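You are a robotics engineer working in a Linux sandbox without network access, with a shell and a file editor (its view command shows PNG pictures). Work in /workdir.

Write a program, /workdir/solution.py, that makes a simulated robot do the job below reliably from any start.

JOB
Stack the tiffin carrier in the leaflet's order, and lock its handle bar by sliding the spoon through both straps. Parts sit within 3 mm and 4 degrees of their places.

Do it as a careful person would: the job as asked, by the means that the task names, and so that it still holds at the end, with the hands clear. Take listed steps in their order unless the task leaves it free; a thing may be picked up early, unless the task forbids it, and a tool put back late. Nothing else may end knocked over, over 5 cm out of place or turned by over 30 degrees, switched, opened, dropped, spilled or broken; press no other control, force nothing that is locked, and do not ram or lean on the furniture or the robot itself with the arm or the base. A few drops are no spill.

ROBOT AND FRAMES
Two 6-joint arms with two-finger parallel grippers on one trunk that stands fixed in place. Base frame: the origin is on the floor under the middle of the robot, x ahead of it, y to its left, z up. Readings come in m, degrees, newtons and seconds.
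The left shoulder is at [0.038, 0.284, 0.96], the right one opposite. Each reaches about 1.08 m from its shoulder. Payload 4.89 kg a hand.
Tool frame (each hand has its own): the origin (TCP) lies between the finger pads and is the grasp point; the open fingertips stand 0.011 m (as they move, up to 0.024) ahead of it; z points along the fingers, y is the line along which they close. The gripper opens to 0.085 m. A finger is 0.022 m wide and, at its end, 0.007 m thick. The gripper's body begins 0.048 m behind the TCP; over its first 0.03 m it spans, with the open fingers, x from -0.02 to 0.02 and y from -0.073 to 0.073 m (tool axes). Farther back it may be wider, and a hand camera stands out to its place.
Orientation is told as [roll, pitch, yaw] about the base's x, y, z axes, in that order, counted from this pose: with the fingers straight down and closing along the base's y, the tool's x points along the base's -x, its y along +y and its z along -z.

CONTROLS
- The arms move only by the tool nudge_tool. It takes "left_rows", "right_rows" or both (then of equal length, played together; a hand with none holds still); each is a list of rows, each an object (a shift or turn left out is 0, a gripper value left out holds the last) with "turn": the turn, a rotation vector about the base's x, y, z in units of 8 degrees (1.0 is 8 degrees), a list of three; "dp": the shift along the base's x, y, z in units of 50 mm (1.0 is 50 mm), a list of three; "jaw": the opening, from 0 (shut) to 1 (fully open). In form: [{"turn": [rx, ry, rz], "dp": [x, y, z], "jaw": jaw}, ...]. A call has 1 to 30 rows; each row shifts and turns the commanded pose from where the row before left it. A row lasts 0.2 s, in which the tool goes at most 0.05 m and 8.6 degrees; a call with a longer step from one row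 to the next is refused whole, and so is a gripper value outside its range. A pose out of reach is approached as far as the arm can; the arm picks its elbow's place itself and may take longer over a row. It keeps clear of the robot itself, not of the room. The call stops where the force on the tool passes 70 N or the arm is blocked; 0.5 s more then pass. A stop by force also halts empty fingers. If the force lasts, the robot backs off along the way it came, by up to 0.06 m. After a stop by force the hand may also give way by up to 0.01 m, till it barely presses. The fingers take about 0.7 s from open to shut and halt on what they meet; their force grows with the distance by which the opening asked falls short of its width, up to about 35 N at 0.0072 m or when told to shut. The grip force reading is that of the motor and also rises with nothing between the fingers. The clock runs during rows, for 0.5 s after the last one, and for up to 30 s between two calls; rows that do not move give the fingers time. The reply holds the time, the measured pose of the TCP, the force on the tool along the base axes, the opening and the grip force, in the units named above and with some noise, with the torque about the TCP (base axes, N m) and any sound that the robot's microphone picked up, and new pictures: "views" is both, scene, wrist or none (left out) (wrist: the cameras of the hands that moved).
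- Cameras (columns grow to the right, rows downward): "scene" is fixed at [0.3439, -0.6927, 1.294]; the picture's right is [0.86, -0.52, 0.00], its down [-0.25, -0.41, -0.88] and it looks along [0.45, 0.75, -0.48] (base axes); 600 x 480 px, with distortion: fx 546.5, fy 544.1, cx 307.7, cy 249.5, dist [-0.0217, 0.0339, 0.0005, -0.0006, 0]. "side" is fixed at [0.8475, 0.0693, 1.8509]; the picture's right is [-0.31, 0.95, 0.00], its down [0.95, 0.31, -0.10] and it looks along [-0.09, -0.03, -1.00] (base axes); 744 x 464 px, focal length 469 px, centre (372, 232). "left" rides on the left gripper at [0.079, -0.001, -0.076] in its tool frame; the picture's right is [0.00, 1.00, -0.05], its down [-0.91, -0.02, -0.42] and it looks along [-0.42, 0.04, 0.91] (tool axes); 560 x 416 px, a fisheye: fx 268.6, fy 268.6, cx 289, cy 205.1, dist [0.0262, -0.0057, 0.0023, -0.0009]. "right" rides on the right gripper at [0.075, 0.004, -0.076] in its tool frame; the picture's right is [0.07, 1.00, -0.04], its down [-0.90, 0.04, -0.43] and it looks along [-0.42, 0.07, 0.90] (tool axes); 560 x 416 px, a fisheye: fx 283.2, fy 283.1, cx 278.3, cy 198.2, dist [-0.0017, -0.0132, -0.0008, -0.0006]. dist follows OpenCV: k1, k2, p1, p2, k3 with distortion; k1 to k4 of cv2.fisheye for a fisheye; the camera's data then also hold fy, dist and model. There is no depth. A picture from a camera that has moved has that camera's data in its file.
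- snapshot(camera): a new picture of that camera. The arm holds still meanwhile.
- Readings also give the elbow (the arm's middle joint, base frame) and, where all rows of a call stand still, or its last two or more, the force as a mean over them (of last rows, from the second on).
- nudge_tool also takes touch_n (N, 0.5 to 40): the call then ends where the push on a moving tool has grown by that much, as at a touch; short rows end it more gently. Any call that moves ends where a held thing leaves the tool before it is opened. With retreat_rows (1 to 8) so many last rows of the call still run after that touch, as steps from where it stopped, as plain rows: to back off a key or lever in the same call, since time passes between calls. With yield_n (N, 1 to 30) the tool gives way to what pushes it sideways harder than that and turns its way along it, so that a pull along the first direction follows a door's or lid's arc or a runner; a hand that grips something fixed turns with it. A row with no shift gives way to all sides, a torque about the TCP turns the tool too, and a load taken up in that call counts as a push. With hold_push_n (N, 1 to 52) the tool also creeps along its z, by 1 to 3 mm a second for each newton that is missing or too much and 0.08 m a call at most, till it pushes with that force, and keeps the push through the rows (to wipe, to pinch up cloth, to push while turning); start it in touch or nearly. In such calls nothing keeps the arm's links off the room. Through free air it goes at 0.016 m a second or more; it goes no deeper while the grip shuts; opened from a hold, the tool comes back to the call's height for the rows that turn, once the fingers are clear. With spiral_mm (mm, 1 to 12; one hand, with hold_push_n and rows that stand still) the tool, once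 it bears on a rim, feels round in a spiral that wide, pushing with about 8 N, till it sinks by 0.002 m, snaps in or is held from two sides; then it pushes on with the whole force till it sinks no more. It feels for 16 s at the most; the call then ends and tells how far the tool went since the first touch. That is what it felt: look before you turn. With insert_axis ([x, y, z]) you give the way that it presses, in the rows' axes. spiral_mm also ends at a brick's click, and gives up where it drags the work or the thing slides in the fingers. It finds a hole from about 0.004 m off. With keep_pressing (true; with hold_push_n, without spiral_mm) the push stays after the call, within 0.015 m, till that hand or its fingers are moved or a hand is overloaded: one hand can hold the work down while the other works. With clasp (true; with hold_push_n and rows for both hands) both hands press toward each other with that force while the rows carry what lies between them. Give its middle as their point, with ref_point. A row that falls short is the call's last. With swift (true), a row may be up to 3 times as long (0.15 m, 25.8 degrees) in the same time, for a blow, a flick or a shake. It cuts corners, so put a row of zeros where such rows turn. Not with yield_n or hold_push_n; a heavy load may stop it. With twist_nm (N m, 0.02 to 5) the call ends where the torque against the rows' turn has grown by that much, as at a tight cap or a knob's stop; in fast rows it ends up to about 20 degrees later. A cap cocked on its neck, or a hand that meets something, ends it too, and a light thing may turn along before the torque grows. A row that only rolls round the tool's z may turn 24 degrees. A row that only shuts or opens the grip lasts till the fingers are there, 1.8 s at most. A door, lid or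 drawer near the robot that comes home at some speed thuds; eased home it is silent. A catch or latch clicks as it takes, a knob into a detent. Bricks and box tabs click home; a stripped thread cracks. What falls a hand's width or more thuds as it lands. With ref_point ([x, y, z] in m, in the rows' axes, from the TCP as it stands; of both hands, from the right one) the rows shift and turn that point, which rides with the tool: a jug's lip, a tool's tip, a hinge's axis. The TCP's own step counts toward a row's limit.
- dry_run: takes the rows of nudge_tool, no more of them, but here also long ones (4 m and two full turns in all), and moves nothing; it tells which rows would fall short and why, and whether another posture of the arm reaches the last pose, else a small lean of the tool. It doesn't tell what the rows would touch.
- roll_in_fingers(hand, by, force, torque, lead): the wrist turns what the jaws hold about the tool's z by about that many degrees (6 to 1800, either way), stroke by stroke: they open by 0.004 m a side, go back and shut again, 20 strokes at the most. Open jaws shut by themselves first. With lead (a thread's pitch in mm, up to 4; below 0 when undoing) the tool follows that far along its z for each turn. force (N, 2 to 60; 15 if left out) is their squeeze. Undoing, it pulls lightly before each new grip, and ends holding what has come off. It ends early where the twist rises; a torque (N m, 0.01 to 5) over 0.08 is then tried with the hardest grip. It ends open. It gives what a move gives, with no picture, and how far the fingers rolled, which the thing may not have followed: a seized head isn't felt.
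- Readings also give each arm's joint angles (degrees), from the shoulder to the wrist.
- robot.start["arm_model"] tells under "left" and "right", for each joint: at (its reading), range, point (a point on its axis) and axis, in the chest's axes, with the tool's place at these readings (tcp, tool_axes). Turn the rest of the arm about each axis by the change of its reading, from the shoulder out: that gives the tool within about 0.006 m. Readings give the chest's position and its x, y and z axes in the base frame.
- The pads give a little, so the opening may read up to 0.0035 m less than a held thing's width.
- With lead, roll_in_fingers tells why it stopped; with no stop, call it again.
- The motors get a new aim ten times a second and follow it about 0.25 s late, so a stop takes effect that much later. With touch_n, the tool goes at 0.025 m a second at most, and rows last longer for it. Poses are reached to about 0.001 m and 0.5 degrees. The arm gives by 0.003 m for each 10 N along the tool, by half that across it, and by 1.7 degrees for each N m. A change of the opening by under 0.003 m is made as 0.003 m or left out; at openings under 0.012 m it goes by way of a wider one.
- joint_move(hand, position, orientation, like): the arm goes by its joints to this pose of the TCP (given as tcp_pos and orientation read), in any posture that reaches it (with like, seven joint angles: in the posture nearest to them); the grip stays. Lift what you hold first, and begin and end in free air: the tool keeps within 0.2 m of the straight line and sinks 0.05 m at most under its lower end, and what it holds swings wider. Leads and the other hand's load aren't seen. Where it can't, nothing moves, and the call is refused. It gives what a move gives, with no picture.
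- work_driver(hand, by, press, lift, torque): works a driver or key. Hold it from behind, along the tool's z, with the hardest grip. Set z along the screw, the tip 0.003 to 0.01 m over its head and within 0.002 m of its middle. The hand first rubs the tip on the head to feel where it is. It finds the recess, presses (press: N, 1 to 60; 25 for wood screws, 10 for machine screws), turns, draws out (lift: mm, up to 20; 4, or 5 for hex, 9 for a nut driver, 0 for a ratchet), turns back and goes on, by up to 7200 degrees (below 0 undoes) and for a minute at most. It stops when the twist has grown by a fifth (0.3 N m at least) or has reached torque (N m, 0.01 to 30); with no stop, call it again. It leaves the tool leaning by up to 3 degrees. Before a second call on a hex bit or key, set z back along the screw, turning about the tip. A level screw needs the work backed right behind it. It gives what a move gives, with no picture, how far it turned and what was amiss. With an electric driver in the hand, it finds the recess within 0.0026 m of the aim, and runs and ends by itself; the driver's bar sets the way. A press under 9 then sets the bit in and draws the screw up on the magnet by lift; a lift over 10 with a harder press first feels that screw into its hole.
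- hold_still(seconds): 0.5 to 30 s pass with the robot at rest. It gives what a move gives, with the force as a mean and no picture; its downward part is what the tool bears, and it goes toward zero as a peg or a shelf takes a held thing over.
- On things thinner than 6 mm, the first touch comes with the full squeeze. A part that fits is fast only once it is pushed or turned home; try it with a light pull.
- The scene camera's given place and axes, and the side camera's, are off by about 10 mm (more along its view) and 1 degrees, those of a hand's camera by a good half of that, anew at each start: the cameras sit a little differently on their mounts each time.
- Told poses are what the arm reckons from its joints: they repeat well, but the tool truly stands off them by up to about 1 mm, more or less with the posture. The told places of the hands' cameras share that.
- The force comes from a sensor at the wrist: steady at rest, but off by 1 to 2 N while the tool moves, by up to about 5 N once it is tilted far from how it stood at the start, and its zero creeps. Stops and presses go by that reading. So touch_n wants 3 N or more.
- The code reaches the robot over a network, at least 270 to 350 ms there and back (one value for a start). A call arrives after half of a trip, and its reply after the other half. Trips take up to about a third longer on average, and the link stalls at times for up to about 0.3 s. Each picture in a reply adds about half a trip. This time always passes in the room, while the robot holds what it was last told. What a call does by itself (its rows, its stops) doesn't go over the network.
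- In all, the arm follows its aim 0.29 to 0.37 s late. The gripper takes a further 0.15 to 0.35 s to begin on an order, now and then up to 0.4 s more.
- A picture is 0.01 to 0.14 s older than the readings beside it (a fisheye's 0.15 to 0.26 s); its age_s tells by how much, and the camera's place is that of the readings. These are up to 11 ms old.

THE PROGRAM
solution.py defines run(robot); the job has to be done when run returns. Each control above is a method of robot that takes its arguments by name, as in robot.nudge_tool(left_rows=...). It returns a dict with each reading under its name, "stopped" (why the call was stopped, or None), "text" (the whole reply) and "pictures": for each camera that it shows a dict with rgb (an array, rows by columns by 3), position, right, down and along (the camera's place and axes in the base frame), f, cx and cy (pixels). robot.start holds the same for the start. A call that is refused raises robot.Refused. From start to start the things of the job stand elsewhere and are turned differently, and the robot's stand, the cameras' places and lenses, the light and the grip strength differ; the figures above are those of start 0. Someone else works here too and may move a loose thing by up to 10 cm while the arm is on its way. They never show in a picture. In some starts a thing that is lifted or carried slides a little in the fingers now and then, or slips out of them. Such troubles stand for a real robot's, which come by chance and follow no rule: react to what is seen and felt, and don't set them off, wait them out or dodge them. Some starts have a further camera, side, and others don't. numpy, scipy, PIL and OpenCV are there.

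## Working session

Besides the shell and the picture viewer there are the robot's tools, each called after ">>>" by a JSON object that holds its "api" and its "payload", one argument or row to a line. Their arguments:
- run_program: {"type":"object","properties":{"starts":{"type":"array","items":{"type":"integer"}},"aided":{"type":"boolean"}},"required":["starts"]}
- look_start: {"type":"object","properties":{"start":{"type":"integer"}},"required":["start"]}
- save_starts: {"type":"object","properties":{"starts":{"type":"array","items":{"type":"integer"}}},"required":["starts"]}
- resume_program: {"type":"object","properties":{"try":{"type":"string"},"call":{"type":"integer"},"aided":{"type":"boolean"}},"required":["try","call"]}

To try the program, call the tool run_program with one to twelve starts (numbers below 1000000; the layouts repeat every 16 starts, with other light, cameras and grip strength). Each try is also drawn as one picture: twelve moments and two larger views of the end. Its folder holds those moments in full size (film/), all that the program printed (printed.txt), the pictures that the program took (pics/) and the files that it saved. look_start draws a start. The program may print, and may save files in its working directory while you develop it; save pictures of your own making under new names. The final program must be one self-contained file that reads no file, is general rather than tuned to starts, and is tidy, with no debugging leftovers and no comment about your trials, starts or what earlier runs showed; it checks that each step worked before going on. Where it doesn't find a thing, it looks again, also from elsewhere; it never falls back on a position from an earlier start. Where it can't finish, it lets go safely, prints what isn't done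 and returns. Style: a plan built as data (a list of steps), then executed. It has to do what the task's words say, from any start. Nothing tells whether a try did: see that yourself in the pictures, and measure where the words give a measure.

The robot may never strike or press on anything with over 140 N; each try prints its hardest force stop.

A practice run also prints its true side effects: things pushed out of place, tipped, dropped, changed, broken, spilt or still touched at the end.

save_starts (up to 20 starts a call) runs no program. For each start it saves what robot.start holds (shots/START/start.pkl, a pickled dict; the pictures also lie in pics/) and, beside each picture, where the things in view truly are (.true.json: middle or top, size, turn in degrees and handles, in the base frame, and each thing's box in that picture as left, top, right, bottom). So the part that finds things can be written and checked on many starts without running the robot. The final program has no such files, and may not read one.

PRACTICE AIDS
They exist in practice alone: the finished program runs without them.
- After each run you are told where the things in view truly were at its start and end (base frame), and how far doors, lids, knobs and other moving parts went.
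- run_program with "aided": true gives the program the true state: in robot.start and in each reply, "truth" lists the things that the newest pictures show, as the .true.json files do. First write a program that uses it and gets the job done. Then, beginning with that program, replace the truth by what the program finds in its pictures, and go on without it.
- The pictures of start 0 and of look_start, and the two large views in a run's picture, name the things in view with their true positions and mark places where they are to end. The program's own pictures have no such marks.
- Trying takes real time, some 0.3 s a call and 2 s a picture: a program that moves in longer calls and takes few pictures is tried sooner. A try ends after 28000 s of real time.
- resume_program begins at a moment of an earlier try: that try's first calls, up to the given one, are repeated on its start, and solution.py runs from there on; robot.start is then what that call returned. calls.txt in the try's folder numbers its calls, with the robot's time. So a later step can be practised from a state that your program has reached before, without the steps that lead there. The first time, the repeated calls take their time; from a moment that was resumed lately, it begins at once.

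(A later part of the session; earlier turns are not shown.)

```bash
cd /workdir && ls src dev runs | head -100 && wc -l src/*.py && cat src/a_geom.py src/b_view.py
```

```text
dev:
cal0.pkl
collect.py
load.py
m1.png
m2.png
m3.png
mont.py
show.py
summ.py
t1.py
t10.py
t11.py
t12.py
t13.py
t14.py
t2.py
t3.py
t4.py
t5.py
t6.py
t7.py
t8.py
t9.py
xlib.py

runs:
002_start0
003_start0
004_start0
005_start0
006_start0
007_start0
008_start0
009_start32
009_start33
010_start34
010_start35
010_start36
010_start37
010_start38
010_start39
010_start40
011_start41
011_start42
011_start43
011_start44
011_start45
011_start46
011_start47

src:
a_geom.py
b_view.py
c_fit.py
d_arm.py
e_parts.py
f_chart.py
g_scene.py
h_leaflet.py
  144 src/a_geom.py
  108 src/b_view.py
  153 src/c_fit.py
  122 src/d_arm.py
   61 src/e_parts.py
   47 src/f_chart.py
  194 src/g_scene.py
   67 src/h_leaflet.py
  896 total
import itertools

import cv2
import numpy as np
from scipy import fft, ndimage, optimize
from scipy.spatial.transform import Rotation

HANDS = ("left", "right")
UP = np.array([0.0, 0.0, 1.0])
FINGERS_DOWN = np.diag([-1.0, 1.0, -1.0])
FULL_GAP = 0.085


# ---------------------------------------------------------------- geometry

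def turn(vector):
    """Rotation matrix of a rotation vector in radians."""
    return cv2.Rodrigues(np.asarray(vector, float).reshape(3, 1))[0]


def turn_vector(matrix):
    return Rotation.from_matrix(matrix).as_rotvec()


def about_z(degrees):
    return turn(UP * np.radians(degrees))


def heading(degrees):
    """Level unit vector."""
    return about_z(degrees)[:, 0]


def bearing(vector):
    return float(np.degrees(np.arctan2(vector[1], vector[0])))


def wrap(degrees, period=360.0):
    return (degrees + period / 2) % period - period / 2


def length(vector):
    return float(np.linalg.norm(vector))


def flat(vector):
    return np.array([vector[0], vector[1], 0.0])


class Pose:
    """A place and a set of axes. a * b is b, given in a's frame, seen from outside."""

    def __init__(self, p=(0.0, 0.0, 0.0), R=None):
        self.p = np.array(p, float)
        self.R = np.eye(3) if R is None else np.array(R, float)

    def __mul__(self, other):
        return Pose(self.p + self.R @ other.p, self.R @ other.R)

    def __call__(self, points):
        return np.asarray(points, float) @ self.R.T + self.p

    def inverse(self):
        return Pose(-self.R.T @ self.p, self.R.T)

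    def shifted(self, vector):
        return Pose(self.p + vector, self.R)

    def at_height(self, z):
        return Pose([self.p[0], self.p[1], z], self.R)

    def nudged(self, change):
        """Shifted by change[:3] and turned on the spot by change[3:]."""
        return Pose(self.p + change[:3], turn(change[3:6]) @ self.R)

    def towards(self, other, share):
        return self.nudged(share * self.change_to(other))

    def change_to(self, other):
        return np.concatenate([other.p - self.p, turn_vector(other.R @ self.R.T)])

    def angle_to(self, other):
        return float(np.degrees(length(self.change_to(other)[3:])))

    @property
    def yaw(self):
        return bearing(self.R[:, 0])

    @property
    def tilt(self):
        return float(np.degrees(np.arccos(np.clip(self.R[2, 2], -1, 1))))


def tool_axes(yaw, lean=0.0):
    """Fingers down, the camera looking toward yaw; lean swings the fingers that way too."""
    return about_z(yaw) @ turn([0, -np.radians(lean), 0]) @ FINGERS_DOWN


def tip_reach(gap):
    """How far the fingertips stand ahead of the TCP at this opening."""
    link = 0.05715
    return 0.0247 - link + np.sqrt(link ** 2 - (gap / 2 - 0.006) ** 2)


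def box_points(xs, ys, zs):
    return np.array(list(itertools.product(xs, ys, zs)), float)


class Solid:
    """A box, or an upright cylinder, about the origin of a pose."""

    def __init__(self, pose, half, cylinder=False):
        self.pose, self.half, self.cylinder = pose, np.asarray(half, float), cylinder

    def distance(self, points):
        local = np.abs((points - self.pose.p) @ self.pose.R)
        if self.cylinder:
            over = np.stack([np.hypot(local[..., 0], local[..., 1]), local[..., 2]], -1) - self.half[1:]
        else:
            over = local - self.half
        return np.linalg.norm(np.maximum(over, 0), axis=-1) + np.minimum(over.max(-1), 0)

    def hides(self, eye, points):
        """Whether the lines of sight pass through the solid, more than just by its skin."""
        half = self.half - np.minimum(0.0007, self.half / 3)
        start, way = (eye - self.pose.p) @ self.pose.R, (points - eye) @ self.pose.R + 1e-12
        ends = np.sort([(-half - start) / way, (half - start) / way], axis=0)
        enter, leave = ends[0].max(1), ends[1].min(1)
        if self.cylinder:
            square = (way[:, :2] ** 2).sum(1)
            middle = -(way[:, :2] @ start[:2]) / square
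            span = np.sqrt(np.maximum(middle ** 2 + (half[0] ** 2 - start[:2] @ start[:2]) / square, 0))
            enter, leave = np.maximum(enter, middle - span), np.minimum(leave, middle + span)
        return np.maximum(enter, 0) < np.minimum(leave, 1)


def clusters(points, reach, least=3):
    """Index lists of points that lie together, the largest group first."""
    near = np.linalg.norm(points[:, None] - points[None], axis=2) < reach
    groups = []
    while near.sum(1).max(initial=0) >= least:
        groups.append(np.flatnonzero(near[near.sum(1).argmax()]))
        near[groups[-1]], near[:, groups[-1]] = False, False
    return groups


# ---------------------------------------------------------------- pictures

def told_camera(picture):
    axes = np.column_stack([picture["right"], picture["down"], picture["along"]])
    u, _, vt = np.linalg.svd(axes)
    return Pose(picture["position"], u @ vt)


def sample(image, uv):
    """Bilinear values of an image at pixel places of shape (a, b, 2)."""
    return cv2.remap(image, np.asarray(uv, np.float32), None, cv2.INTER_LINEAR,
                     borderMode=cv2.BORDER_CONSTANT)


def edge_directions(image, blur, contrast):
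    """Per pixel (cos 2a, sin 2a) of the colour edge's normal, fading out for weak edges."""
    image = cv2.GaussianBlur(image, (0, 0), 0.7)
    gx = cv2.Scharr(image, cv2.CV_32F, 1, 0) / 32
    gy = cv2.Scharr(image, cv2.CV_32F, 0, 1) / 32
    tensor = np.dstack([(gx * gx - gy * gy).sum(2), 2 * (gx * gy).sum(2), (gx * gx + gy * gy).sum(2)])
    tensor = cv2.GaussianBlur(tensor, (0, 0), blur)
    return tensor[..., :2] / (tensor[..., 2:] + contrast ** 2)


def lens_mask(rgb):
    height, width = rgb.shape[:2]
    radius = np.hypot(*np.meshgrid(np.arange(width) - width / 2, np.arange(height) - height / 2)) / width
    lit = (radius < 0.43) | (radius < 0.51) & (cv2.blur(rgb.max(2), (5, 5)) > 8)
    return ndimage.binary_erosion(lit, iterations=5).astype(np.uint8)


def gripper_blocks(gap):
    """Convex pieces of the gripper in the tool frame."""
    half, tip = gap / 2, tip_reach(gap)
    knuckle = 0.042 + 0.8 * half
    pieces = [(0.018, [(0, -0.05), (0.03, -0.05), (0.04, -0.075), (0, -0.075)]),
              (0.011, [(half, tip), (half + 0.008, tip), (half + 0.014, tip - 0.038), (half, tip - 0.038)]),
              (0.014, [(half + 0.002, tip - 0.037), (half + 0.012, tip - 0.037), (half + 0.029, tip - 0.043),
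                       (knuckle, -0.065), (0.012, -0.07)]),
              (0.019, [(half + 0.004, tip - 0.045), (half + 0.014, tip - 0.045), (0.022, -0.07), (0.008, -0.07)])]
    return [np.array([(x, side * y, z) for x in (-width, width) for y, z in outline])
            for width, outline in pieces for side in (-1, 1)]


class Camera:
    """A hand's fisheye camera. mount is its pose in the tool frame, improved by calibration."""

    def __init__(self, picture, tool):
        self.told_mount = tool.inverse() * told_camera(picture)
        self.mount = self.told_mount
        self.swell = np.array([0.2, 0.7])
        self.focal = np.array([picture["f"], picture.get("fy", picture["f"])], float)
        self.centre = np.array([picture["cx"], picture["cy"]], float)
        self.dist = np.array(picture.get("dist", np.zeros(4)), float)[:4]
        self.lens, self.masks = lens_mask(picture["rgb"]), {}

    def bend(self, angle):
        k, square = self.dist, angle * angle
        return angle * (1 + square * (k[0] + square * (k[1] + square * (k[2] + square * k[3]))))

    def pixels(self, points):
        """Pixel places of points in the camera's own frame."""
        radius = np.maximum(np.hypot(points[..., 0], points[..., 1]), 1e-9)
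        angle = np.minimum(np.arctan2(radius, points[..., 2]), 1.5)
        return points[..., :2] * (self.bend(angle) / radius)[..., None] * self.focal + self.centre

    def shows(self, pixels, gap):
        """Whether these pixels show neither this hand's gripper nor the lens's dark corners."""
        key = (self.mount, round(gap, 3))
        if key not in self.masks:
            mask = self.lens.copy()
            for piece in gripper_blocks(gap):
                hull = cv2.convexHull(np.round(self.pixels(self.mount.inverse()(piece))).astype(np.int32))
                cv2.fillConvexPoly(mask, hull, 0)
                cv2.polylines(mask, [hull], True, 0, 24 if self.mount is self.told_mount else 8)
            self.masks[key] = mask.astype(np.float32)
        grid = pixels if pixels.ndim == 3 else pixels[None]
        return sample(self.masks[key], grid).reshape(pixels.shape[:-1]) > 0.99


class View:
    """One picture of a hand camera, with the tool's pose and the opening at that moment."""

    def __init__(self, picture, camera, gap):
        self.camera, self.gap = camera, gap
        self.tool = told_camera(picture) * camera.told_mount.inverse()
        self.rgb = np.ascontiguousarray(picture["rgb"]).astype(np.float32)
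        self.log = np.log(self.rgb + 12)
        self._directions = None

    @property
    def eye(self):
        return self.tool * self.camera.mount

    def project(self, points, mount=None):
        eye = self.tool * (mount or self.camera.mount)
        return self.camera.pixels((points - eye.p) @ eye.R)

    @property
    def directions(self):
        if self._directions is None:
            self._directions = edge_directions(self.log, 1.0, 0.04)
        return self._directions

    def shows(self, pixels):
        return self.camera.shows(pixels, self.gap)
```

```bash
cd /workdir && cat src/c_fit.py src/d_arm.py src/e_parts.py
```

```text
# ---------------------------------------------------------------- fitting edges

class Outline:
    """Points on a part's edges, each with the edge's direction and the side where the metal ends."""

    def __init__(self, points, along, outward=None):
        self.points = np.asarray(points, float)
        self.along = np.broadcast_to(along, self.points.shape).astype(float)
        self.outward = np.broadcast_to(0.0 if outward is None else outward, self.points.shape).astype(float)

    def __add__(self, other):
        return Outline(np.vstack([self.points, other.points]), np.vstack([self.along, other.along]),
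                       np.vstack([self.outward, other.outward]))

    def __getitem__(self, keep):
        return Outline(self.points[keep], self.along[keep], self.outward[keep])

    def unsided(self):
        return Outline(self.points, self.along)

    def widened(self, by):
        return Outline(self.points + by * self.outward, self.along, self.outward)

    def placed(self, pose, scale=1.0):
        return Outline(pose(self.points * scale), self.along @ pose.R.T, self.outward @ pose.R.T)


def oval(x, long, short, z, count=36):
    """An ellipse about (x, 0, z), beginning at its -x end."""
    angle = np.arange(count) * 2 * np.pi / count - np.pi
    ring = np.column_stack([np.cos(angle), np.sin(angle), np.zeros(count)])
    out = ring / [long, short, 1]
    out /= np.linalg.norm(out, axis=1, keepdims=True)
    return Outline(ring * [long, short, 1] + [x, 0, z], np.cross(UP, out), out)


def circle(radius, z):
    return oval(0.0, radius, radius, z, 72)


def line(a, b, count, outward=None):
    a, b = np.array(a, float), np.array(b, float)
    share = (np.arange(count)[:, None] + 0.5) / count
    return Outline(a + share * (b - a), (b - a) / length(b - a), outward)


def joined(outlines):
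    return sum(outlines[1:], outlines[0])


def polygon(corners, z, spacing=0.003):
    """Level edges through corners given counterclockwise."""
    sides = []
    for a, b in zip(corners, corners[1:]):
        way = flat(np.subtract(b, a))
        sides.append(line([*a, z], [*b, z], int(length(way) / spacing) + 1, np.cross(way, UP) / length(way)))
    return joined(sides)


def agreement(views, outlines):
    """How well the edges in the views run along the outlines, one for each view, from -1 to 1."""
    total, count = 0.0, 10
    for view, outline in zip(views, outlines):
        pixels = view.project(outline.points)
        along = view.project(outline.points + 1e-4 * outline.along) - pixels
        angle = 2 * np.arctan2(along[:, 1], along[:, 0])
        found, seen = sample(view.directions, pixels[:, None])[:, 0], view.shows(pixels)
        total -= (found[:, 0] * np.cos(angle) + found[:, 1] * np.sin(angle)) @ seen
        count += seen.sum()
    return total / count


class EdgeSearch:
    """The colour steps that a view shows across an outline, within reach pixels of it."""

    STEP, KEPT = 0.5, 4

    def __init__(self, view, outline, reach, mount):
        pixels = view.project(outline.points, mount)
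        along = view.project(outline.points + 1e-4 * outline.along, mount) - pixels
        along /= np.linalg.norm(along, axis=1, keepdims=True) + 1e-12
        normal = along[:, ::-1] * [1, -1]
        side = ((view.project(outline.points + 1e-4 * outline.outward, mount) - pixels) * normal).sum(1)
        normal[side < 0] *= -1
        offsets = np.arange(-reach - 2.5, reach + 2.6, self.STEP)
        across = pixels[:, None] + offsets[None, :, None] * normal[:, None]
        profile = sum(sample(view.rgb, across + k * along[:, None]) for k in (-1.2, 0, 1.2)) / 3
        slope = ndimage.gaussian_filter1d(profile, 1.2, axis=1, order=1) / self.STEP
        size = np.sqrt((slope ** 2 * [0.6, 0.8, 1.6]).sum(2))
        relative = slope / (profile + 12)
        strength = np.linalg.norm(relative, axis=2)
        metal_ends = 0.6 * relative[..., 0] - relative[..., 2]
        peak = (size >= np.roll(size, 1, 1)) & (size > np.roll(size, -1, 1)) & (np.abs(offsets) <= reach)
        peak &= (side == 0)[:, None] | (metal_ends > 0)
        peak &= view.shows(across)
        worth = np.where(peak, strength ** 2 / (strength ** 2 + 0.06 ** 2), 0)
        best = np.argsort(-worth, axis=1)[:, :self.KEPT].clip(1, len(offsets) - 2)
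        rows = np.arange(len(pixels))[:, None]
        before, at, after = size[rows, best - 1], size[rows, best], size[rows, best + 1]
        vertex = np.clip((before - after) / np.minimum(2 * (before + after - 2 * at), -1e-9), -1, 1)
        self.seen = view.shows(pixels)
        self.pixels, self.normal, self.sided = pixels, normal, side != 0
        self.offsets = offsets[best] + vertex * self.STEP
        self.worth = worth[rows, best] * self.seen[:, None]

    def across(self, pixels):
        return ((pixels - self.pixels) * self.normal).sum(1)

    def match(self, across, width):
        """For each point, the way to the likeliest step and how far that step is to be trusted."""
        miss = self.offsets - across[:, None]
        weight = self.worth * np.exp(-0.5 * (miss / width) ** 2)
        rows, best = np.arange(len(miss)), weight.argmax(1)
        return miss[rows, best], weight[rows, best]


class Fit:
    """Fits parameters, starting from zero with the given spreads, so that outlines lie on edges.

    scene(x) lists (view, outline in the base frame, camera mount or None, swell in pixels).
    """

    def __init__(self, scene, spread, reach=5.0, start=None):
        spread = np.asarray(spread, float)
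        free = np.flatnonzero(spread > 0)
        x = np.zeros(len(spread)) if start is None else np.array(start, float)

        def across(x):
            return [search.across(view.project(outline.points, mount)) + swell * search.sided
                    for search, (view, outline, mount, swell) in zip(searches, scene(x))]

        for span, widths in ((reach, np.geomspace(reach * 0.7, 1.2, 6)), (3.0, (1.2, 0.9, 0.7, 0.7))):
            searches = [EdgeSearch(view, outline, span, mount) for view, outline, mount, _ in scene(x)]
            here = np.concatenate(across(x))
            steps = np.diag(spread * 1e-3)[free]
            slopes = np.array([np.concatenate(across(x + step)) - here for step in steps]).reshape(len(free), len(here))
            slopes = slopes.T * 1e3
            for width in widths:
                matches = [search.match(a, width) for search, a in zip(searches, across(x))]
                miss, weight = (np.concatenate(column) for column in zip(*matches))
                weighted = slopes.T * weight / max(width, 1.0) ** 2
                normal = weighted @ slopes + np.eye(len(free))
                x[free] += spread[free] * np.linalg.solve(normal, weighted @ miss - x[free] / spread[free])
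        matches = [search.match(a, 1.0) for search, a in zip(searches, across(x))]
        self.x = x
        self.error = np.zeros(len(x))
        self.error[free] = spread[free] * np.sqrt(np.diag(np.linalg.inv(normal)))
        self.seen = np.array([search.seen.sum() for search in searches])
        self.found = np.array([weight.sum() for _, weight in matches])
        self.support = float(self.found.sum() / max(self.seen.sum(), 20))
        self.matches, self.searches = matches, searches


# ---------------------------------------------------------------- arms

class Trouble(Exception):
    """A step did not work."""


def gripper_balls(gap):
    """Balls (x, y, z, radius) that fill the gripper and its camera, in the tool frame."""
    half, tip = gap / 2, tip_reach(gap)
    balls = [(0, 0, z, 0.042) for z in (-0.088, -0.115, -0.145, -0.175)]
    balls += [(0.088, 0, -0.094, 0.028), (0.058, 0, -0.112, 0.02), (-0.04, 0, -0.11, 0.026), (-0.04, 0, -0.135, 0.026)]
    for side, x in itertools.product((-1, 1), (-1, 1)):
        balls += [(x * 0.006, side * (half + 0.004), tip - back, 0.006) for back in (0.005, 0.014)]
        balls += [(x * 0.005, side * (half + 0.007), tip - 0.027, 0.009)]
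        balls += [(x * 0.006, side * (half + 0.017), tip - 0.048, 0.015)]
        balls += [(x * 0.005, side * (0.032 + half / 2), z, 0.019) for z in (-0.045, -0.068)]
    return np.array(balls)


class Arm:
    """One arm with its gripper and camera. Paths are lists of (x, y, z, swing x, swing y, yaw)."""

    UPPER, LOWER, SIDEWAYS, WRIST, HAND = 0.425, 0.392, 0.134, 0.1, 0.242
    STRETCH, ROLL = 0.805, np.radians(170)

    def __init__(self, robot, hand):
        self.robot, self.hand = robot, hand
        self.side = 1 if hand == "left" else -1
        self.reading = robot.start
        self.base = np.add(robot.start["chest position"], robot.start["arm_model"][hand]["point"][0])
        self.aim = self.pose
        self.camera = Camera(self.picture(), self.pose)

    @property
    def pose(self):
        angles = Rotation.from_euler("xyz", self.reading[self.hand + "_orientation"], degrees=True)
        return Pose(self.reading[self.hand + "_tcp_pos"], angles.as_matrix() @ FINGERS_DOWN)

    @property
    def gap(self):
        return self.reading[self.hand + "_finger_gap"]

    def picture(self):
        return self.robot.snapshot(camera=self.hand)["pictures"][self.hand]

    def look(self):
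        return View(self.picture(), self.camera, self.gap)

    def station(self, pose):
        """A pose as a path's point, its yaw counted so that the wrist never passes its stop."""
        axis = np.cross(-UP, pose.R[:, 2])
        swing = axis / max(length(axis), 1e-9) * np.arctan2(length(axis), -pose.R[2, 2])
        ahead = bearing(pose.p - self.base) + 9 * self.side
        yaw = ahead + wrap(bearing(-turn(-swing) @ pose.R[:, 0]) - ahead)
        return np.array([*pose.p, *swing[:2], np.radians(yaw)])

    @staticmethod
    def trace(path, step, degrees):
        """Places and axes of the tool along a path, its start included."""
        stations = [path[0]]
        for a, b in zip(path, path[1:]):
            angle = np.degrees(length(b[3:5] - a[3:5]) + abs(b[5] - a[5]))
            count = int(np.ceil(max(length(b[:3] - a[:3]) / step, angle / degrees, 1)))
            stations += list(np.linspace(a, b, count + 1)[1:])
        stations = np.array(stations)
        axes = Rotation.from_rotvec(stations[:, 3:] * [1, 1, 0]) * Rotation.from_rotvec(stations[:, 3:] * UP)
        return stations[:, :3], axes.as_matrix() @ FINGERS_DOWN

    def body(self, places, axes, carried):
        """For each tool pose: balls along the arm and what it carries, their radii, and the reach to spare."""
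        knuckle = places - self.HAND * axes[:, :, 2]
        out = knuckle - self.base
        lead = np.arcsin(np.clip(self.SIDEWAYS / np.hypot(out[:, 0], out[:, 1]), -1, 1))
        angle = np.arctan2(out[:, 1], out[:, 0]) + self.side * lead
        across = np.column_stack([-np.sin(angle), np.cos(angle), 0 * angle])
        stem = np.cross(axes[:, :, 2], across)
        slant = np.linalg.norm(stem, axis=1)
        stem /= slant[:, None] + 1e-9
        outer = self.side * across
        bend = knuckle - self.WRIST * stem
        wrist = bend + self.SIDEWAYS * outer
        span = np.linalg.norm(wrist - self.base, axis=1)[:, None]
        chord = (wrist - self.base) / span
        foot = (span ** 2 + self.UPPER ** 2 - self.LOWER ** 2) / (2 * span)
        elbow = self.base + foot * chord + np.sqrt(np.maximum(self.UPPER ** 2 - foot ** 2, 0)) * np.cross(chord, across)
        links = [(elbow, wrist, 12), (wrist + 0.02 * outer, bend, 5), (bend - 0.025 * stem, knuckle, 4),
                 (knuckle - 0.025 * axes[:, :, 2], knuckle + 0.045 * axes[:, :, 2], 3)]
        centres = [np.linspace(a, b, count, axis=1) for a, b, count in links]
        centres = np.concatenate(centres + [carried[:, :3] @ axes.transpose(0, 2, 1) + places[:, None]], 1)
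        radii = np.concatenate([np.full(centres.shape[1] - len(carried), 0.046), carried[:, 3]])
        free = (-(stem * axes[:, :, 0]).sum(1) > np.cos(self.ROLL)) & (slant > 0.4)
        return centres, radii, np.where(free, self.STRETCH - span[:, 0], -1.0)

    def play(self, rows, **options):
        self.reading = self.robot.nudge_tool(**{self.hand + "_rows": rows}, **options)
        return self.reading["stopped"]

    def follow(self, path, step=0.04, degrees=8.0, gap=None, touch=None):
        """Moves along a path that starts at the aim. Returns why the arm stopped early, or None."""
        poses = [Pose(p, R) for p, R in zip(*self.trace(path, step, degrees))]
        changes = [a.change_to(b) for a, b in zip(poses, poses[1:])]
        rows = [{"dp": (c[:3] / 0.05).tolist(), "turn": (np.degrees(c[3:]) / 8).tolist()} for c in changes]
        if gap is not None:
            rows[0]["jaw"] = float(np.clip(gap / FULL_GAP, 0, 1))
        rows.append({"dp": [0.0, 0.0, 0.0]})
        options = {} if touch is None else {"touch_n": touch}
        stopped = None
        while rows and not stopped:
            stopped, rows = self.play(rows[:30], **options), rows[30:]
        if not stopped and (length(self.pose.p - poses[-1].p) > 0.006 or self.pose.angle_to(poses[-1]) > 3):
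            stopped = "the arm fell short"
        self.aim = self.pose if stopped else poses[-1].towards(self.pose, 0.5)
        return stopped

    def move(self, goal, **manner):
        """Moves in a straight line."""
        return self.follow([self.station(self.aim), self.station(goal)], **manner)

    def open_to(self, gap):
        self.play([{"jaw": float(np.clip(gap / FULL_GAP, 0, 1))}])


# ---------------------------------------------------------------- the carrier's parts
# Sizes are nominal. The survey measures the scale that they all share.

STRAP_X, STRAP_HALF_WIDTH, STRAP_HALF_THICKNESS, STRAP_TOP = 0.0496, 0.0093, 0.0011, 0.1953
SLOT_Z = 0.1829
SPOON_END, BOWL_START = 0.0875, 0.0505


def block(x, y, low, high, middle=0.0):
    return Solid(Pose([middle, 0, (low + high) / 2]), [x, y, (high - low) / 2])


def drum(radius, low, high):
    return Solid(Pose([0, 0, (low + high) / 2]), [radius, radius, (high - low) / 2], cylinder=True)


def strap_edges(eye):
    """The straps' contours as seen from a place in the frame's own axes."""
    edges = []
    for x in (-STRAP_X, STRAP_X):
        near = np.sign(eye[0] - x) * STRAP_HALF_THICKNESS
        for y in (-STRAP_HALF_WIDTH, STRAP_HALF_WIDTH):
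            corner = x - near * np.sign(y * (eye[1] - y))
            edges.append(line([corner, y, 0.01], [corner, y, 0.19], 24))
    return joined(edges)


def rectangle(x, y, z):
    return polygon([(x, -y), (x, y), (-x, y), (-x, -y), (x, -y)], z)


class Shape:
    """rim: the level edge by which a part is found. marks: further edges that tell it from others.

    period: the turn that leaves it unchanged, 0 if it is round. lifts: heights at which it may lie.
    """

    def __init__(self, name, rim, solids, marks=None, period=0, lifts=(0.0,)):
        self.name, self.rim, self.solids, self.marks, self.period, self.lifts = name, rim, solids, marks, period, lifts
        self.height = max(solid.pose.p[2] + solid.half[2] for solid in solids)
        self.rim_z = rim.points[:, 2].mean()
        self.radius = np.hypot(*rim.points[:, :2].T).max()


TIER = Shape("tier", circle(0.0455, 0.0439), [drum(0.0455, 0, 0.0439)])
DIVIDER = Shape("divider plate", circle(0.0466, 0.0106), [drum(0.0466, 0.008, 0.0106), drum(0.042, 0, 0.008)],
                marks=circle(0.038, 0.007))
LID = Shape("lid", circle(0.0464, 0.0096), [drum(0.0464, 0, 0.0096), drum(0.015, 0, 0.024)], marks=circle(0.015, 0.024))
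FRAME = Shape("frame", circle(0.0509, 0.0029),
              [drum(0.0509, 0, 0.0029), *(block(STRAP_HALF_THICKNESS, STRAP_HALF_WIDTH, 0, STRAP_TOP, x)
                                          for x in (-STRAP_X, STRAP_X))], period=180)
BAR = Shape("handle bar", rectangle(0.06, 0.0162, 0.0028),
            [block(0.06, 0.0162, 0, 0.0028), block(0.028, 0.0105, 0, 0.023), block(0.0335, 0.0115, 0.022, 0.0344)],
            marks=rectangle(0.0335, 0.0115, 0.031), period=180)
SPOON = Shape("spoon", polygon([(0.049, 0.0045), (-0.0805, 0.0045), (-SPOON_END, 0.0018), (-SPOON_END, -0.0018),
                                (-0.0805, -0.0045), (0.049, -0.0045)], 0.0015) + oval(0.069, 0.0185, 0.014, 0.0)[3:-2],
              [block(0.069, 0.0045, -0.0015, 0.0015, -0.0185), block(0.014, 0.009, -0.004, 0.0, 0.069)],
              period=360, lifts=(0.0235, 0.004))
NEEDED = {TIER: 4, DIVIDER: 3, LID: 1, FRAME: 1, BAR: 1, SPOON: 1}
```

```bash
cd /workdir && cat src/f_chart.py src/g_scene.py src/h_leaflet.py
```

```text
# ---------------------------------------------------------------- searching the table

class Chart:
    """A grid over the table, on which pictures are laid flat and searched for rims."""

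    def __init__(self, middle, half_sizes, cell=0.0015):
        self.cell = cell
        self.size = tuple(fft.next_fast_len(int(2 * half / cell)) for half in half_sizes)
        axes = [middle[k] + (np.arange(n) - n / 2) * cell for k, n in enumerate(self.size)]
        self.grid = np.stack(np.meshgrid(*axes, [0.0], indexing="ij"), -1)[:, :, 0].astype(np.float32)

    def edges(self, views, z):
        """Spectrum of the direction in which metal ends, averaged over the views, at height z."""
        total, weights = 0, 0.02
        for view in views:
            points = self.grid + UP * z
            pixels = view.project(points)
            log = sample(view.log, pixels)
            metal = cv2.GaussianBlur(log[..., 2] - 0.6 * log[..., 0], (0, 0), 0.8)
            fall = -(np.gradient(metal, axis=0) + 1j * np.gradient(metal, axis=1))
            steep = (view.eye.p[2] - z) / np.linalg.norm(points - view.eye.p, axis=2)
            weight = view.shows(pixels) * np.clip(2 * steep - 1, 0, 1)
            total, weights = total + weight * fall / np.sqrt(np.abs(fall) ** 2 + 0.02 ** 2), weights + weight
        return fft.fft2((total / weights).astype(np.complex64))

    def match(self, edges, rim):
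        """For every cell, how well the rim fits there, from -1 to 1."""
        template = np.zeros(self.size, np.complex64)
        cells = np.round(rim.points[:, :2] / self.cell).astype(int)
        np.add.at(template, tuple(-cells.T), (rim.outward[:, 0] - 1j * rim.outward[:, 1]) / len(cells))
        return fft.ifft2(edges * fft.fft2(template)).real

    def peaks(self, edges, rims, least, apart=0.06):
        """(score, place, index of the rim) for the best fits, the best first."""
        best, index = np.full(self.size, -1, np.float32), np.zeros(self.size, int)
        for k, rim in enumerate(rims):
            score = self.match(edges, rim)
            index[score > best] = k
            best = np.maximum(best, score)
        found = []
        while best.max() > least:
            cell = np.unravel_index(best.argmax(), self.size)
            found.append((float(best[cell]), self.grid[cell].astype(float), int(index[cell])))
            cv2.circle(best, (int(cell[1]), int(cell[0])), int(apart / self.cell), -1, -1)
        return found


# ---------------------------------------------------------------- what is known of the scene

LEAST = 0.3
WORK_AREA = ((0.83, 0.0), (0.3, 0.72))


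class Part:
    def __init__(self, shape, pose, scale):
        self.shape, self.pose, self.scale = shape, pose, scale
        self.label = shape.name
        self.tint = None

    def solids(self):
        return [Solid(self.pose * Pose(s.pose.p * self.scale, s.pose.R), s.half * self.scale, s.cylinder)
                for s in self.shape.solids]

    def edges(self, view):
        """The edges to look for in a view, in the part's own axes."""
        outline = self.shape.rim
        if self.shape is FRAME:
            outline = outline + strap_edges(self.pose.inverse()(view.eye.p) / self.scale)
        return outline.placed(Pose(), self.scale)

    def shown(self, view, farthest=0.55, flattest=0.6):
        """The share of the rim that a view shows, if it is near and steep enough."""
        way = view.eye.p - self.pose.p
        if length(way) > farthest or way[2] < flattest * length(way):
            return 0.0
        return view.shows(view.project(self.pose(self.shape.rim.points * self.scale))).mean()


def tint(log):
    """Hue and saturation of a colour, as a point in the unit disc."""
    point = np.array([log[0] - log[1], (log[0] + log[1]) / 2 - log[2]])
    return point / np.hypot(length(point), 0.45)


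def sight_rings(view, z):
    """(pixel, rough place) of the round rims that stand out in one view."""
    chart = Chart((WORK_AREA[0][0], view.eye.p[1]), (WORK_AREA[1][0], 0.42), cell=0.002)
    radii = np.arange(0.042, 0.057, 0.0012)
    eye = view.eye.p
    rings = chart.peaks(chart.edges([view], z), [circle(radius, 0) for radius in radii], 0.88)
    return [(view.project(place + UP * z), eye + (place + UP * z - eye) * DIVIDER.radius / radii[k])
            for _, place, k in rings]


class Scene:
    """The table's height, the parts on it and the cameras' true mounts, as measured so far."""

    def __init__(self, cameras):
        self.cameras = cameras
        self.table, self.scale = None, 1.0
        self.parts = []

    def calibrate_roughly(self, views, z=0.765):
        """Adjusts the mounts until all views agree on the rims' middles. Returns those rims as parts."""
        sights = [(view, pixel, view.eye.inverse()(place)) for view in views for pixel, place in sight_rings(view, z)]
        spread = np.array([0.006] * 3 + [0.015] * 3)

        def mounts(x):
            return {camera: camera.told_mount.nudged(x[6 * k:6 * k + 6] * spread) for k, camera in enumerate(self.cameras)}

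        def misses(x):
            mount, places = mounts(x), middles + 0.02 * x[12:].reshape(-1, 3)
            return np.concatenate([x] + [sights[k][0].project(place, mount[sights[k][0].camera]) - sights[k][1]
                                         for place, group in zip(places, groups) for k in group])

        for reach in (0.06, 0.03):
            rough = np.array([view.eye(local) for view, _, local in sights]).reshape(-1, 3)
            groups = clusters(rough[:, :2], reach)
            if len(groups) < 5:
                raise Trouble("too few round parts are in view")
            middles = np.array([np.median(rough[group], axis=0) for group in groups])
            x = optimize.least_squares(misses, np.zeros(12 + middles.size), loss="soft_l1", max_nfev=15).x
            for camera, mount in mounts(x).items():
                camera.mount = mount
        places = middles + 0.02 * x[12:].reshape(-1, 3)
        shapes = [TIER if place[2] > places[:, 2].max() - 0.017 else DIVIDER for place in places]
        feet = places - np.outer([shape.rim_z for shape in shapes], UP)
        self.table = float(np.median(feet[:, 2]))
        self.scale = float(np.median([length(place - sights[k][0].eye.p) / length(sights[k][2])
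                                      for place, group in zip(places, groups) for k in group]))
        return [Part(shape, Pose(foot), self.scale) for shape, foot in zip(shapes, feet) if abs(foot[2] - self.table) < 0.004]

    def calibrate(self, views, parts):
        """Adjusts the mounts, the table's height, the scale and the round parts' places to the rims' edges."""
        pairs = [(view, self.cameras.index(view.camera), k) for view in views
                 for k, part in enumerate(parts) if part.shown(view) > 0.6]
        sizes = [(2, 6), (2, 2), (2, 3), (2,), (len(parts), 2)]
        spread = ([0.005] * 3 + [0.012] * 3) * 2 + [0.4] * 4 + [0.0007] * 6 + [0.01, 0.03] + [0.005] * 2 * len(parts)

        def unpack(x):
            return [piece.reshape(size) for piece, size in zip(np.split(x, np.cumsum([np.prod(s) for s in sizes])), sizes)]

        def scene(x):
            changes, swells, offsets, (rise, growth), shifts = unpack(x)
            mounts = [camera.mount.nudged(change) for camera, change in zip(self.cameras, changes)]
            feet = [np.append(part.pose.p[:2] + shift, self.table + rise) for part, shift in zip(parts, shifts)]
            return [(view, parts[k].shape.rim.placed(Pose(feet[k] + offsets[c]), self.scale + growth), mounts[c],
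                     swells[c, int(parts[k].shape is TIER)] + view.camera.swell[int(parts[k].shape is TIER)])
                    for view, c, k in pairs]

        fit = Fit(scene, spread, reach=4)
        if fit.support < 0.5:
            raise Trouble("the cameras' pictures do not agree")
        changes, swells, _, (rise, growth), shifts = unpack(fit.x)
        for camera, change, swell in zip(self.cameras, changes, swells):
            camera.mount, camera.swell = camera.mount.nudged(change), camera.swell + swell
        self.table, self.scale = self.table + rise, self.scale + growth
        for part, shift in zip(parts, shifts):
            part.pose, part.scale = Pose([*(part.pose.p[:2] + shift), self.table], part.pose.R), self.scale
        return fit

    def hidden(self, eye, points):
        return np.any([np.zeros(len(points), bool)] + [solid.hides(eye, points) for part in self.parts
                                                       for solid in part.solids()], axis=0)

    def likeness(self, part, views):
        """What speaks for or against a part, apart from its rim. Also notes its colour or its straps' turn."""
        views = [view for view in views if part.shown(view) > 0.4]

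        def marked(marks):
            return agreement(views, [marks.placed(part.pose, part.scale)] * len(views))

        def straps(yaw):
            part.pose = Pose(part.pose.p, about_z(yaw))
            return agreement(views, [part.edges(view).placed(part.pose) for view in views])

        if not views:
            return -1.0
        if part.shape is FRAME:
            return straps(max(range(0, 180, 2), key=straps)) - 0.5
        if part.shape is TIER:
            food = part.pose(np.vstack([circle(radius, 0.027).points for radius in (0.006, 0.013, 0.02)]))
            colours = [sample(view.log, view.project(food)[None])[0, view.shows(view.project(food))] for view in views]
            part.tint = tint(np.median(np.vstack(colours + [np.zeros(3)]), axis=0))
            return 0.1
        rival = {LID: DIVIDER, DIVIDER: LID}.get(part.shape)
        if rival:
            return 0.5 * (marked(part.shape.marks) - marked(rival.marks)) - 0.25
        return 0.0 if part.shape.marks is None else marked(part.shape.marks) - 0.4

    def candidates(self, shape, views, area=WORK_AREA):
        """(score, part) wherever the views seem to show this shape on the table."""
        chart = Chart(*area)
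        yaws = np.arange(0, shape.period, 3) if shape in (BAR, SPOON) else [0]
        rim = shape.rim.placed(Pose(), self.scale).widened(0.002 if shape is TIER else 0.0007)
        rims = [rim.placed(Pose(R=about_z(yaw))) for yaw in yaws]
        found = []
        for lift in shape.lifts:
            edges = chart.edges(views, self.table + lift + shape.rim_z * self.scale)
            for score, place, k in chart.peaks(edges, rims, 0.45)[:NEEDED[shape] + 8]:
                part = Part(shape, Pose(place + UP * (self.table + lift), about_z(yaws[k])), self.scale)
                found.append((score + self.likeness(part, views), part))
        return sorted([item for item in found if item[0] > LEAST], key=lambda item: -item[0])

    def take_stock(self, views):
        """Finds all parts anew. Returns the names of those that are missing."""
        self.parts = []
        pool = [item for shape in NEEDED for item in self.candidates(shape, views)]
        for _, part in sorted(pool, key=lambda item: -item[0]):
            free = all(length(flat(part.pose.p - other.pose.p)) > 0.05 for other in self.parts)
            if free and len(self.all(part.shape)) < NEEDED[part.shape]:
                self.parts.append(part)
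        return [shape.name for shape in NEEDED if len(self.all(shape)) < NEEDED[shape]]

    def all(self, shape):
        return [part for part in self.parts if part.shape is shape]

    def match(self, parts, views, spread, reach=6.0, start=None):
        """Fits one common shift and turn of the parts to the views. Returns that motion and the fit.

        spread: how far off the first part may be: across and up (mm), in tilt and in yaw (degrees).
        """
        across, up, tilt, yaw = spread
        pivot = Pose(parts[0].pose(UP * parts[0].shape.rim_z))
        outlines = [(view, part.edges(view).placed(part.pose), view.camera.swell[int(part.shape is TIER)])
                    for view in views for part in parts]
        outlines = [(view, outline[~self.hidden(view.eye.p, outline.points)], swell) for view, outline, swell in outlines]
        outlines = [item for item in outlines if len(item[1].points)]
        if not outlines:
            raise Trouble(f"the {parts[0].label} is hidden")

        def motion(x):
            return pivot.nudged(x) * pivot.inverse()

        def scene(x):
            return [(view, outline.placed(motion(x)), None, swell) for view, outline, swell in outlines]

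        fit = Fit(scene, [across / 1000, across / 1000, up / 1000, *np.radians([tilt, tilt, yaw])], reach, start)
        return motion(fit.x), fit


# ---------------------------------------------------------------- the leaflet

class Leaflet:
    """The leaning sheet behind the parts. Its own axes: x along the lower edge, y up the sheet."""

    HALF_WIDTH, HEIGHT, SLOPE = 0.2105, 0.302, 60.4
    FOOD_IN_PANELS = ((-0.081, 0.2135), (0.080, 0.223), (-0.162, 0.144), (0.0, 0.1505))

    def __init__(self, views, table):
        chart = Chart((1.05, 0.0), (0.25, 0.6), cell=0.003)
        z = table + 0.004
        edge = polygon([(-self.HALF_WIDTH, 0), (self.HALF_WIDTH, 0)], 0)
        beyond = joined([polygon([(x + 0.04, 0), (x, 0)], 0) for x in (-self.HALF_WIDTH - 0.04, self.HALF_WIDTH)])
        tries = list(itertools.product(np.arange(-130, -50, 1.5), np.arange(0.9, 1.11, 0.03)))
        found = chart.peaks(chart.edges(views, z), [(edge + beyond).placed(Pose(R=about_z(yaw)), scale)
                                                    for yaw, scale in tries], 0.4, apart=0.15)
        fits = [self.fitted(views, Pose(place + UP * z, about_z(tries[k][0])), tries[k][1]) for _, place, k in found[:3]]
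        support, self.pose, self.scale = max(fits, key=lambda fit: fit[0], default=(0, None, None))
        self.support = support
        if support < 0.5:
            raise Trouble("the leaflet is not in view")

    def fitted(self, views, stand, scale):
        """Finds the sheet's side edges, then fits its whole border."""
        def sheet(x):
            return stand * Pose([x[0], x[1], 0], about_z(x[2]) @ turn([np.radians(self.SLOPE + x[3]), 0, 0]))

        def paper_ends(x, side):
            strip = np.linspace([x, 0.01, 0], [x, 0.1, 0], 20) + side * np.array([[[-0.002, 0, 0]], [[0.002, 0, 0]]])
            pixels = [(view, view.project(sheet(np.zeros(4))(strip))) for view in views]
            return sum(-np.diff(sample(view.log, uv)[..., 2], axis=0)[0] @ view.shows(uv).all(0) for view, uv in pixels)

        left, right = (max(side * self.HALF_WIDTH * scale + np.arange(-0.05, 0.05, 0.002), key=lambda x: paper_ends(x, side))
                       for side in (-1, 1))
        stand, scale = stand * Pose([(left + right) / 2, 0, 0]), (right - left) / 2 / self.HALF_WIDTH
        border = rectangle(self.HALF_WIDTH, self.HEIGHT / 2, 0)[::3].placed(Pose([0, self.HEIGHT / 2, 0])).unsided()
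        fit = Fit(lambda x: [(view, border.placed(sheet(x), scale + x[4]), None, 0) for view in views],
                  [0.002, 0.003, 1.0, 2.0, 0.01], reach=5)
        return fit.support, sheet(fit.x), scale + fit.x[4]

    def solid(self):
        return Solid(self.pose * Pose([0, self.HEIGHT / 2 * self.scale, -0.03]),
                     [self.HALF_WIDTH * self.scale, self.HEIGHT / 2 * self.scale, 0.03])

    def order(self, views, scene):
        """The tiers from the lowest up, by the colour of the food in the panels that add one."""
        drawn = []
        for x, y in self.FOOD_IN_PANELS:
            food = box_points(np.linspace(-0.006, 0.006, 5), (-0.001, 0.001), [0]) + [x, y, 0]
            points = self.pose(np.array([food, food + [0.027, -0.008, 0]]) * self.scale)
            colours = [np.median(sample(view.log, view.project(points)), axis=1) for view in views
                       if view.shows(view.project(points)).all() and length(view.eye.p - points[0, 0]) < 0.65
                       and not scene.hidden(view.eye.p, points.reshape(-1, 3)).any()]
            if not colours:
                raise Trouble("a panel of the leaflet is not in view")
            drawn.append(np.median([tint(food - paper) for food, paper in colours], axis=0))

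        def mismatch(tiers):
            return sum(length(tier.tint - colour) for tier, colour in zip(tiers, drawn))

        best, second = sorted(itertools.permutations(scene.all(TIER)), key=mismatch)[:2]
        self.margin = mismatch(best), mismatch(second)
        if mismatch(second) - mismatch(best) < 0.25:
            raise Trouble("the leaflet's colours are unclear")
        return list(best)
```

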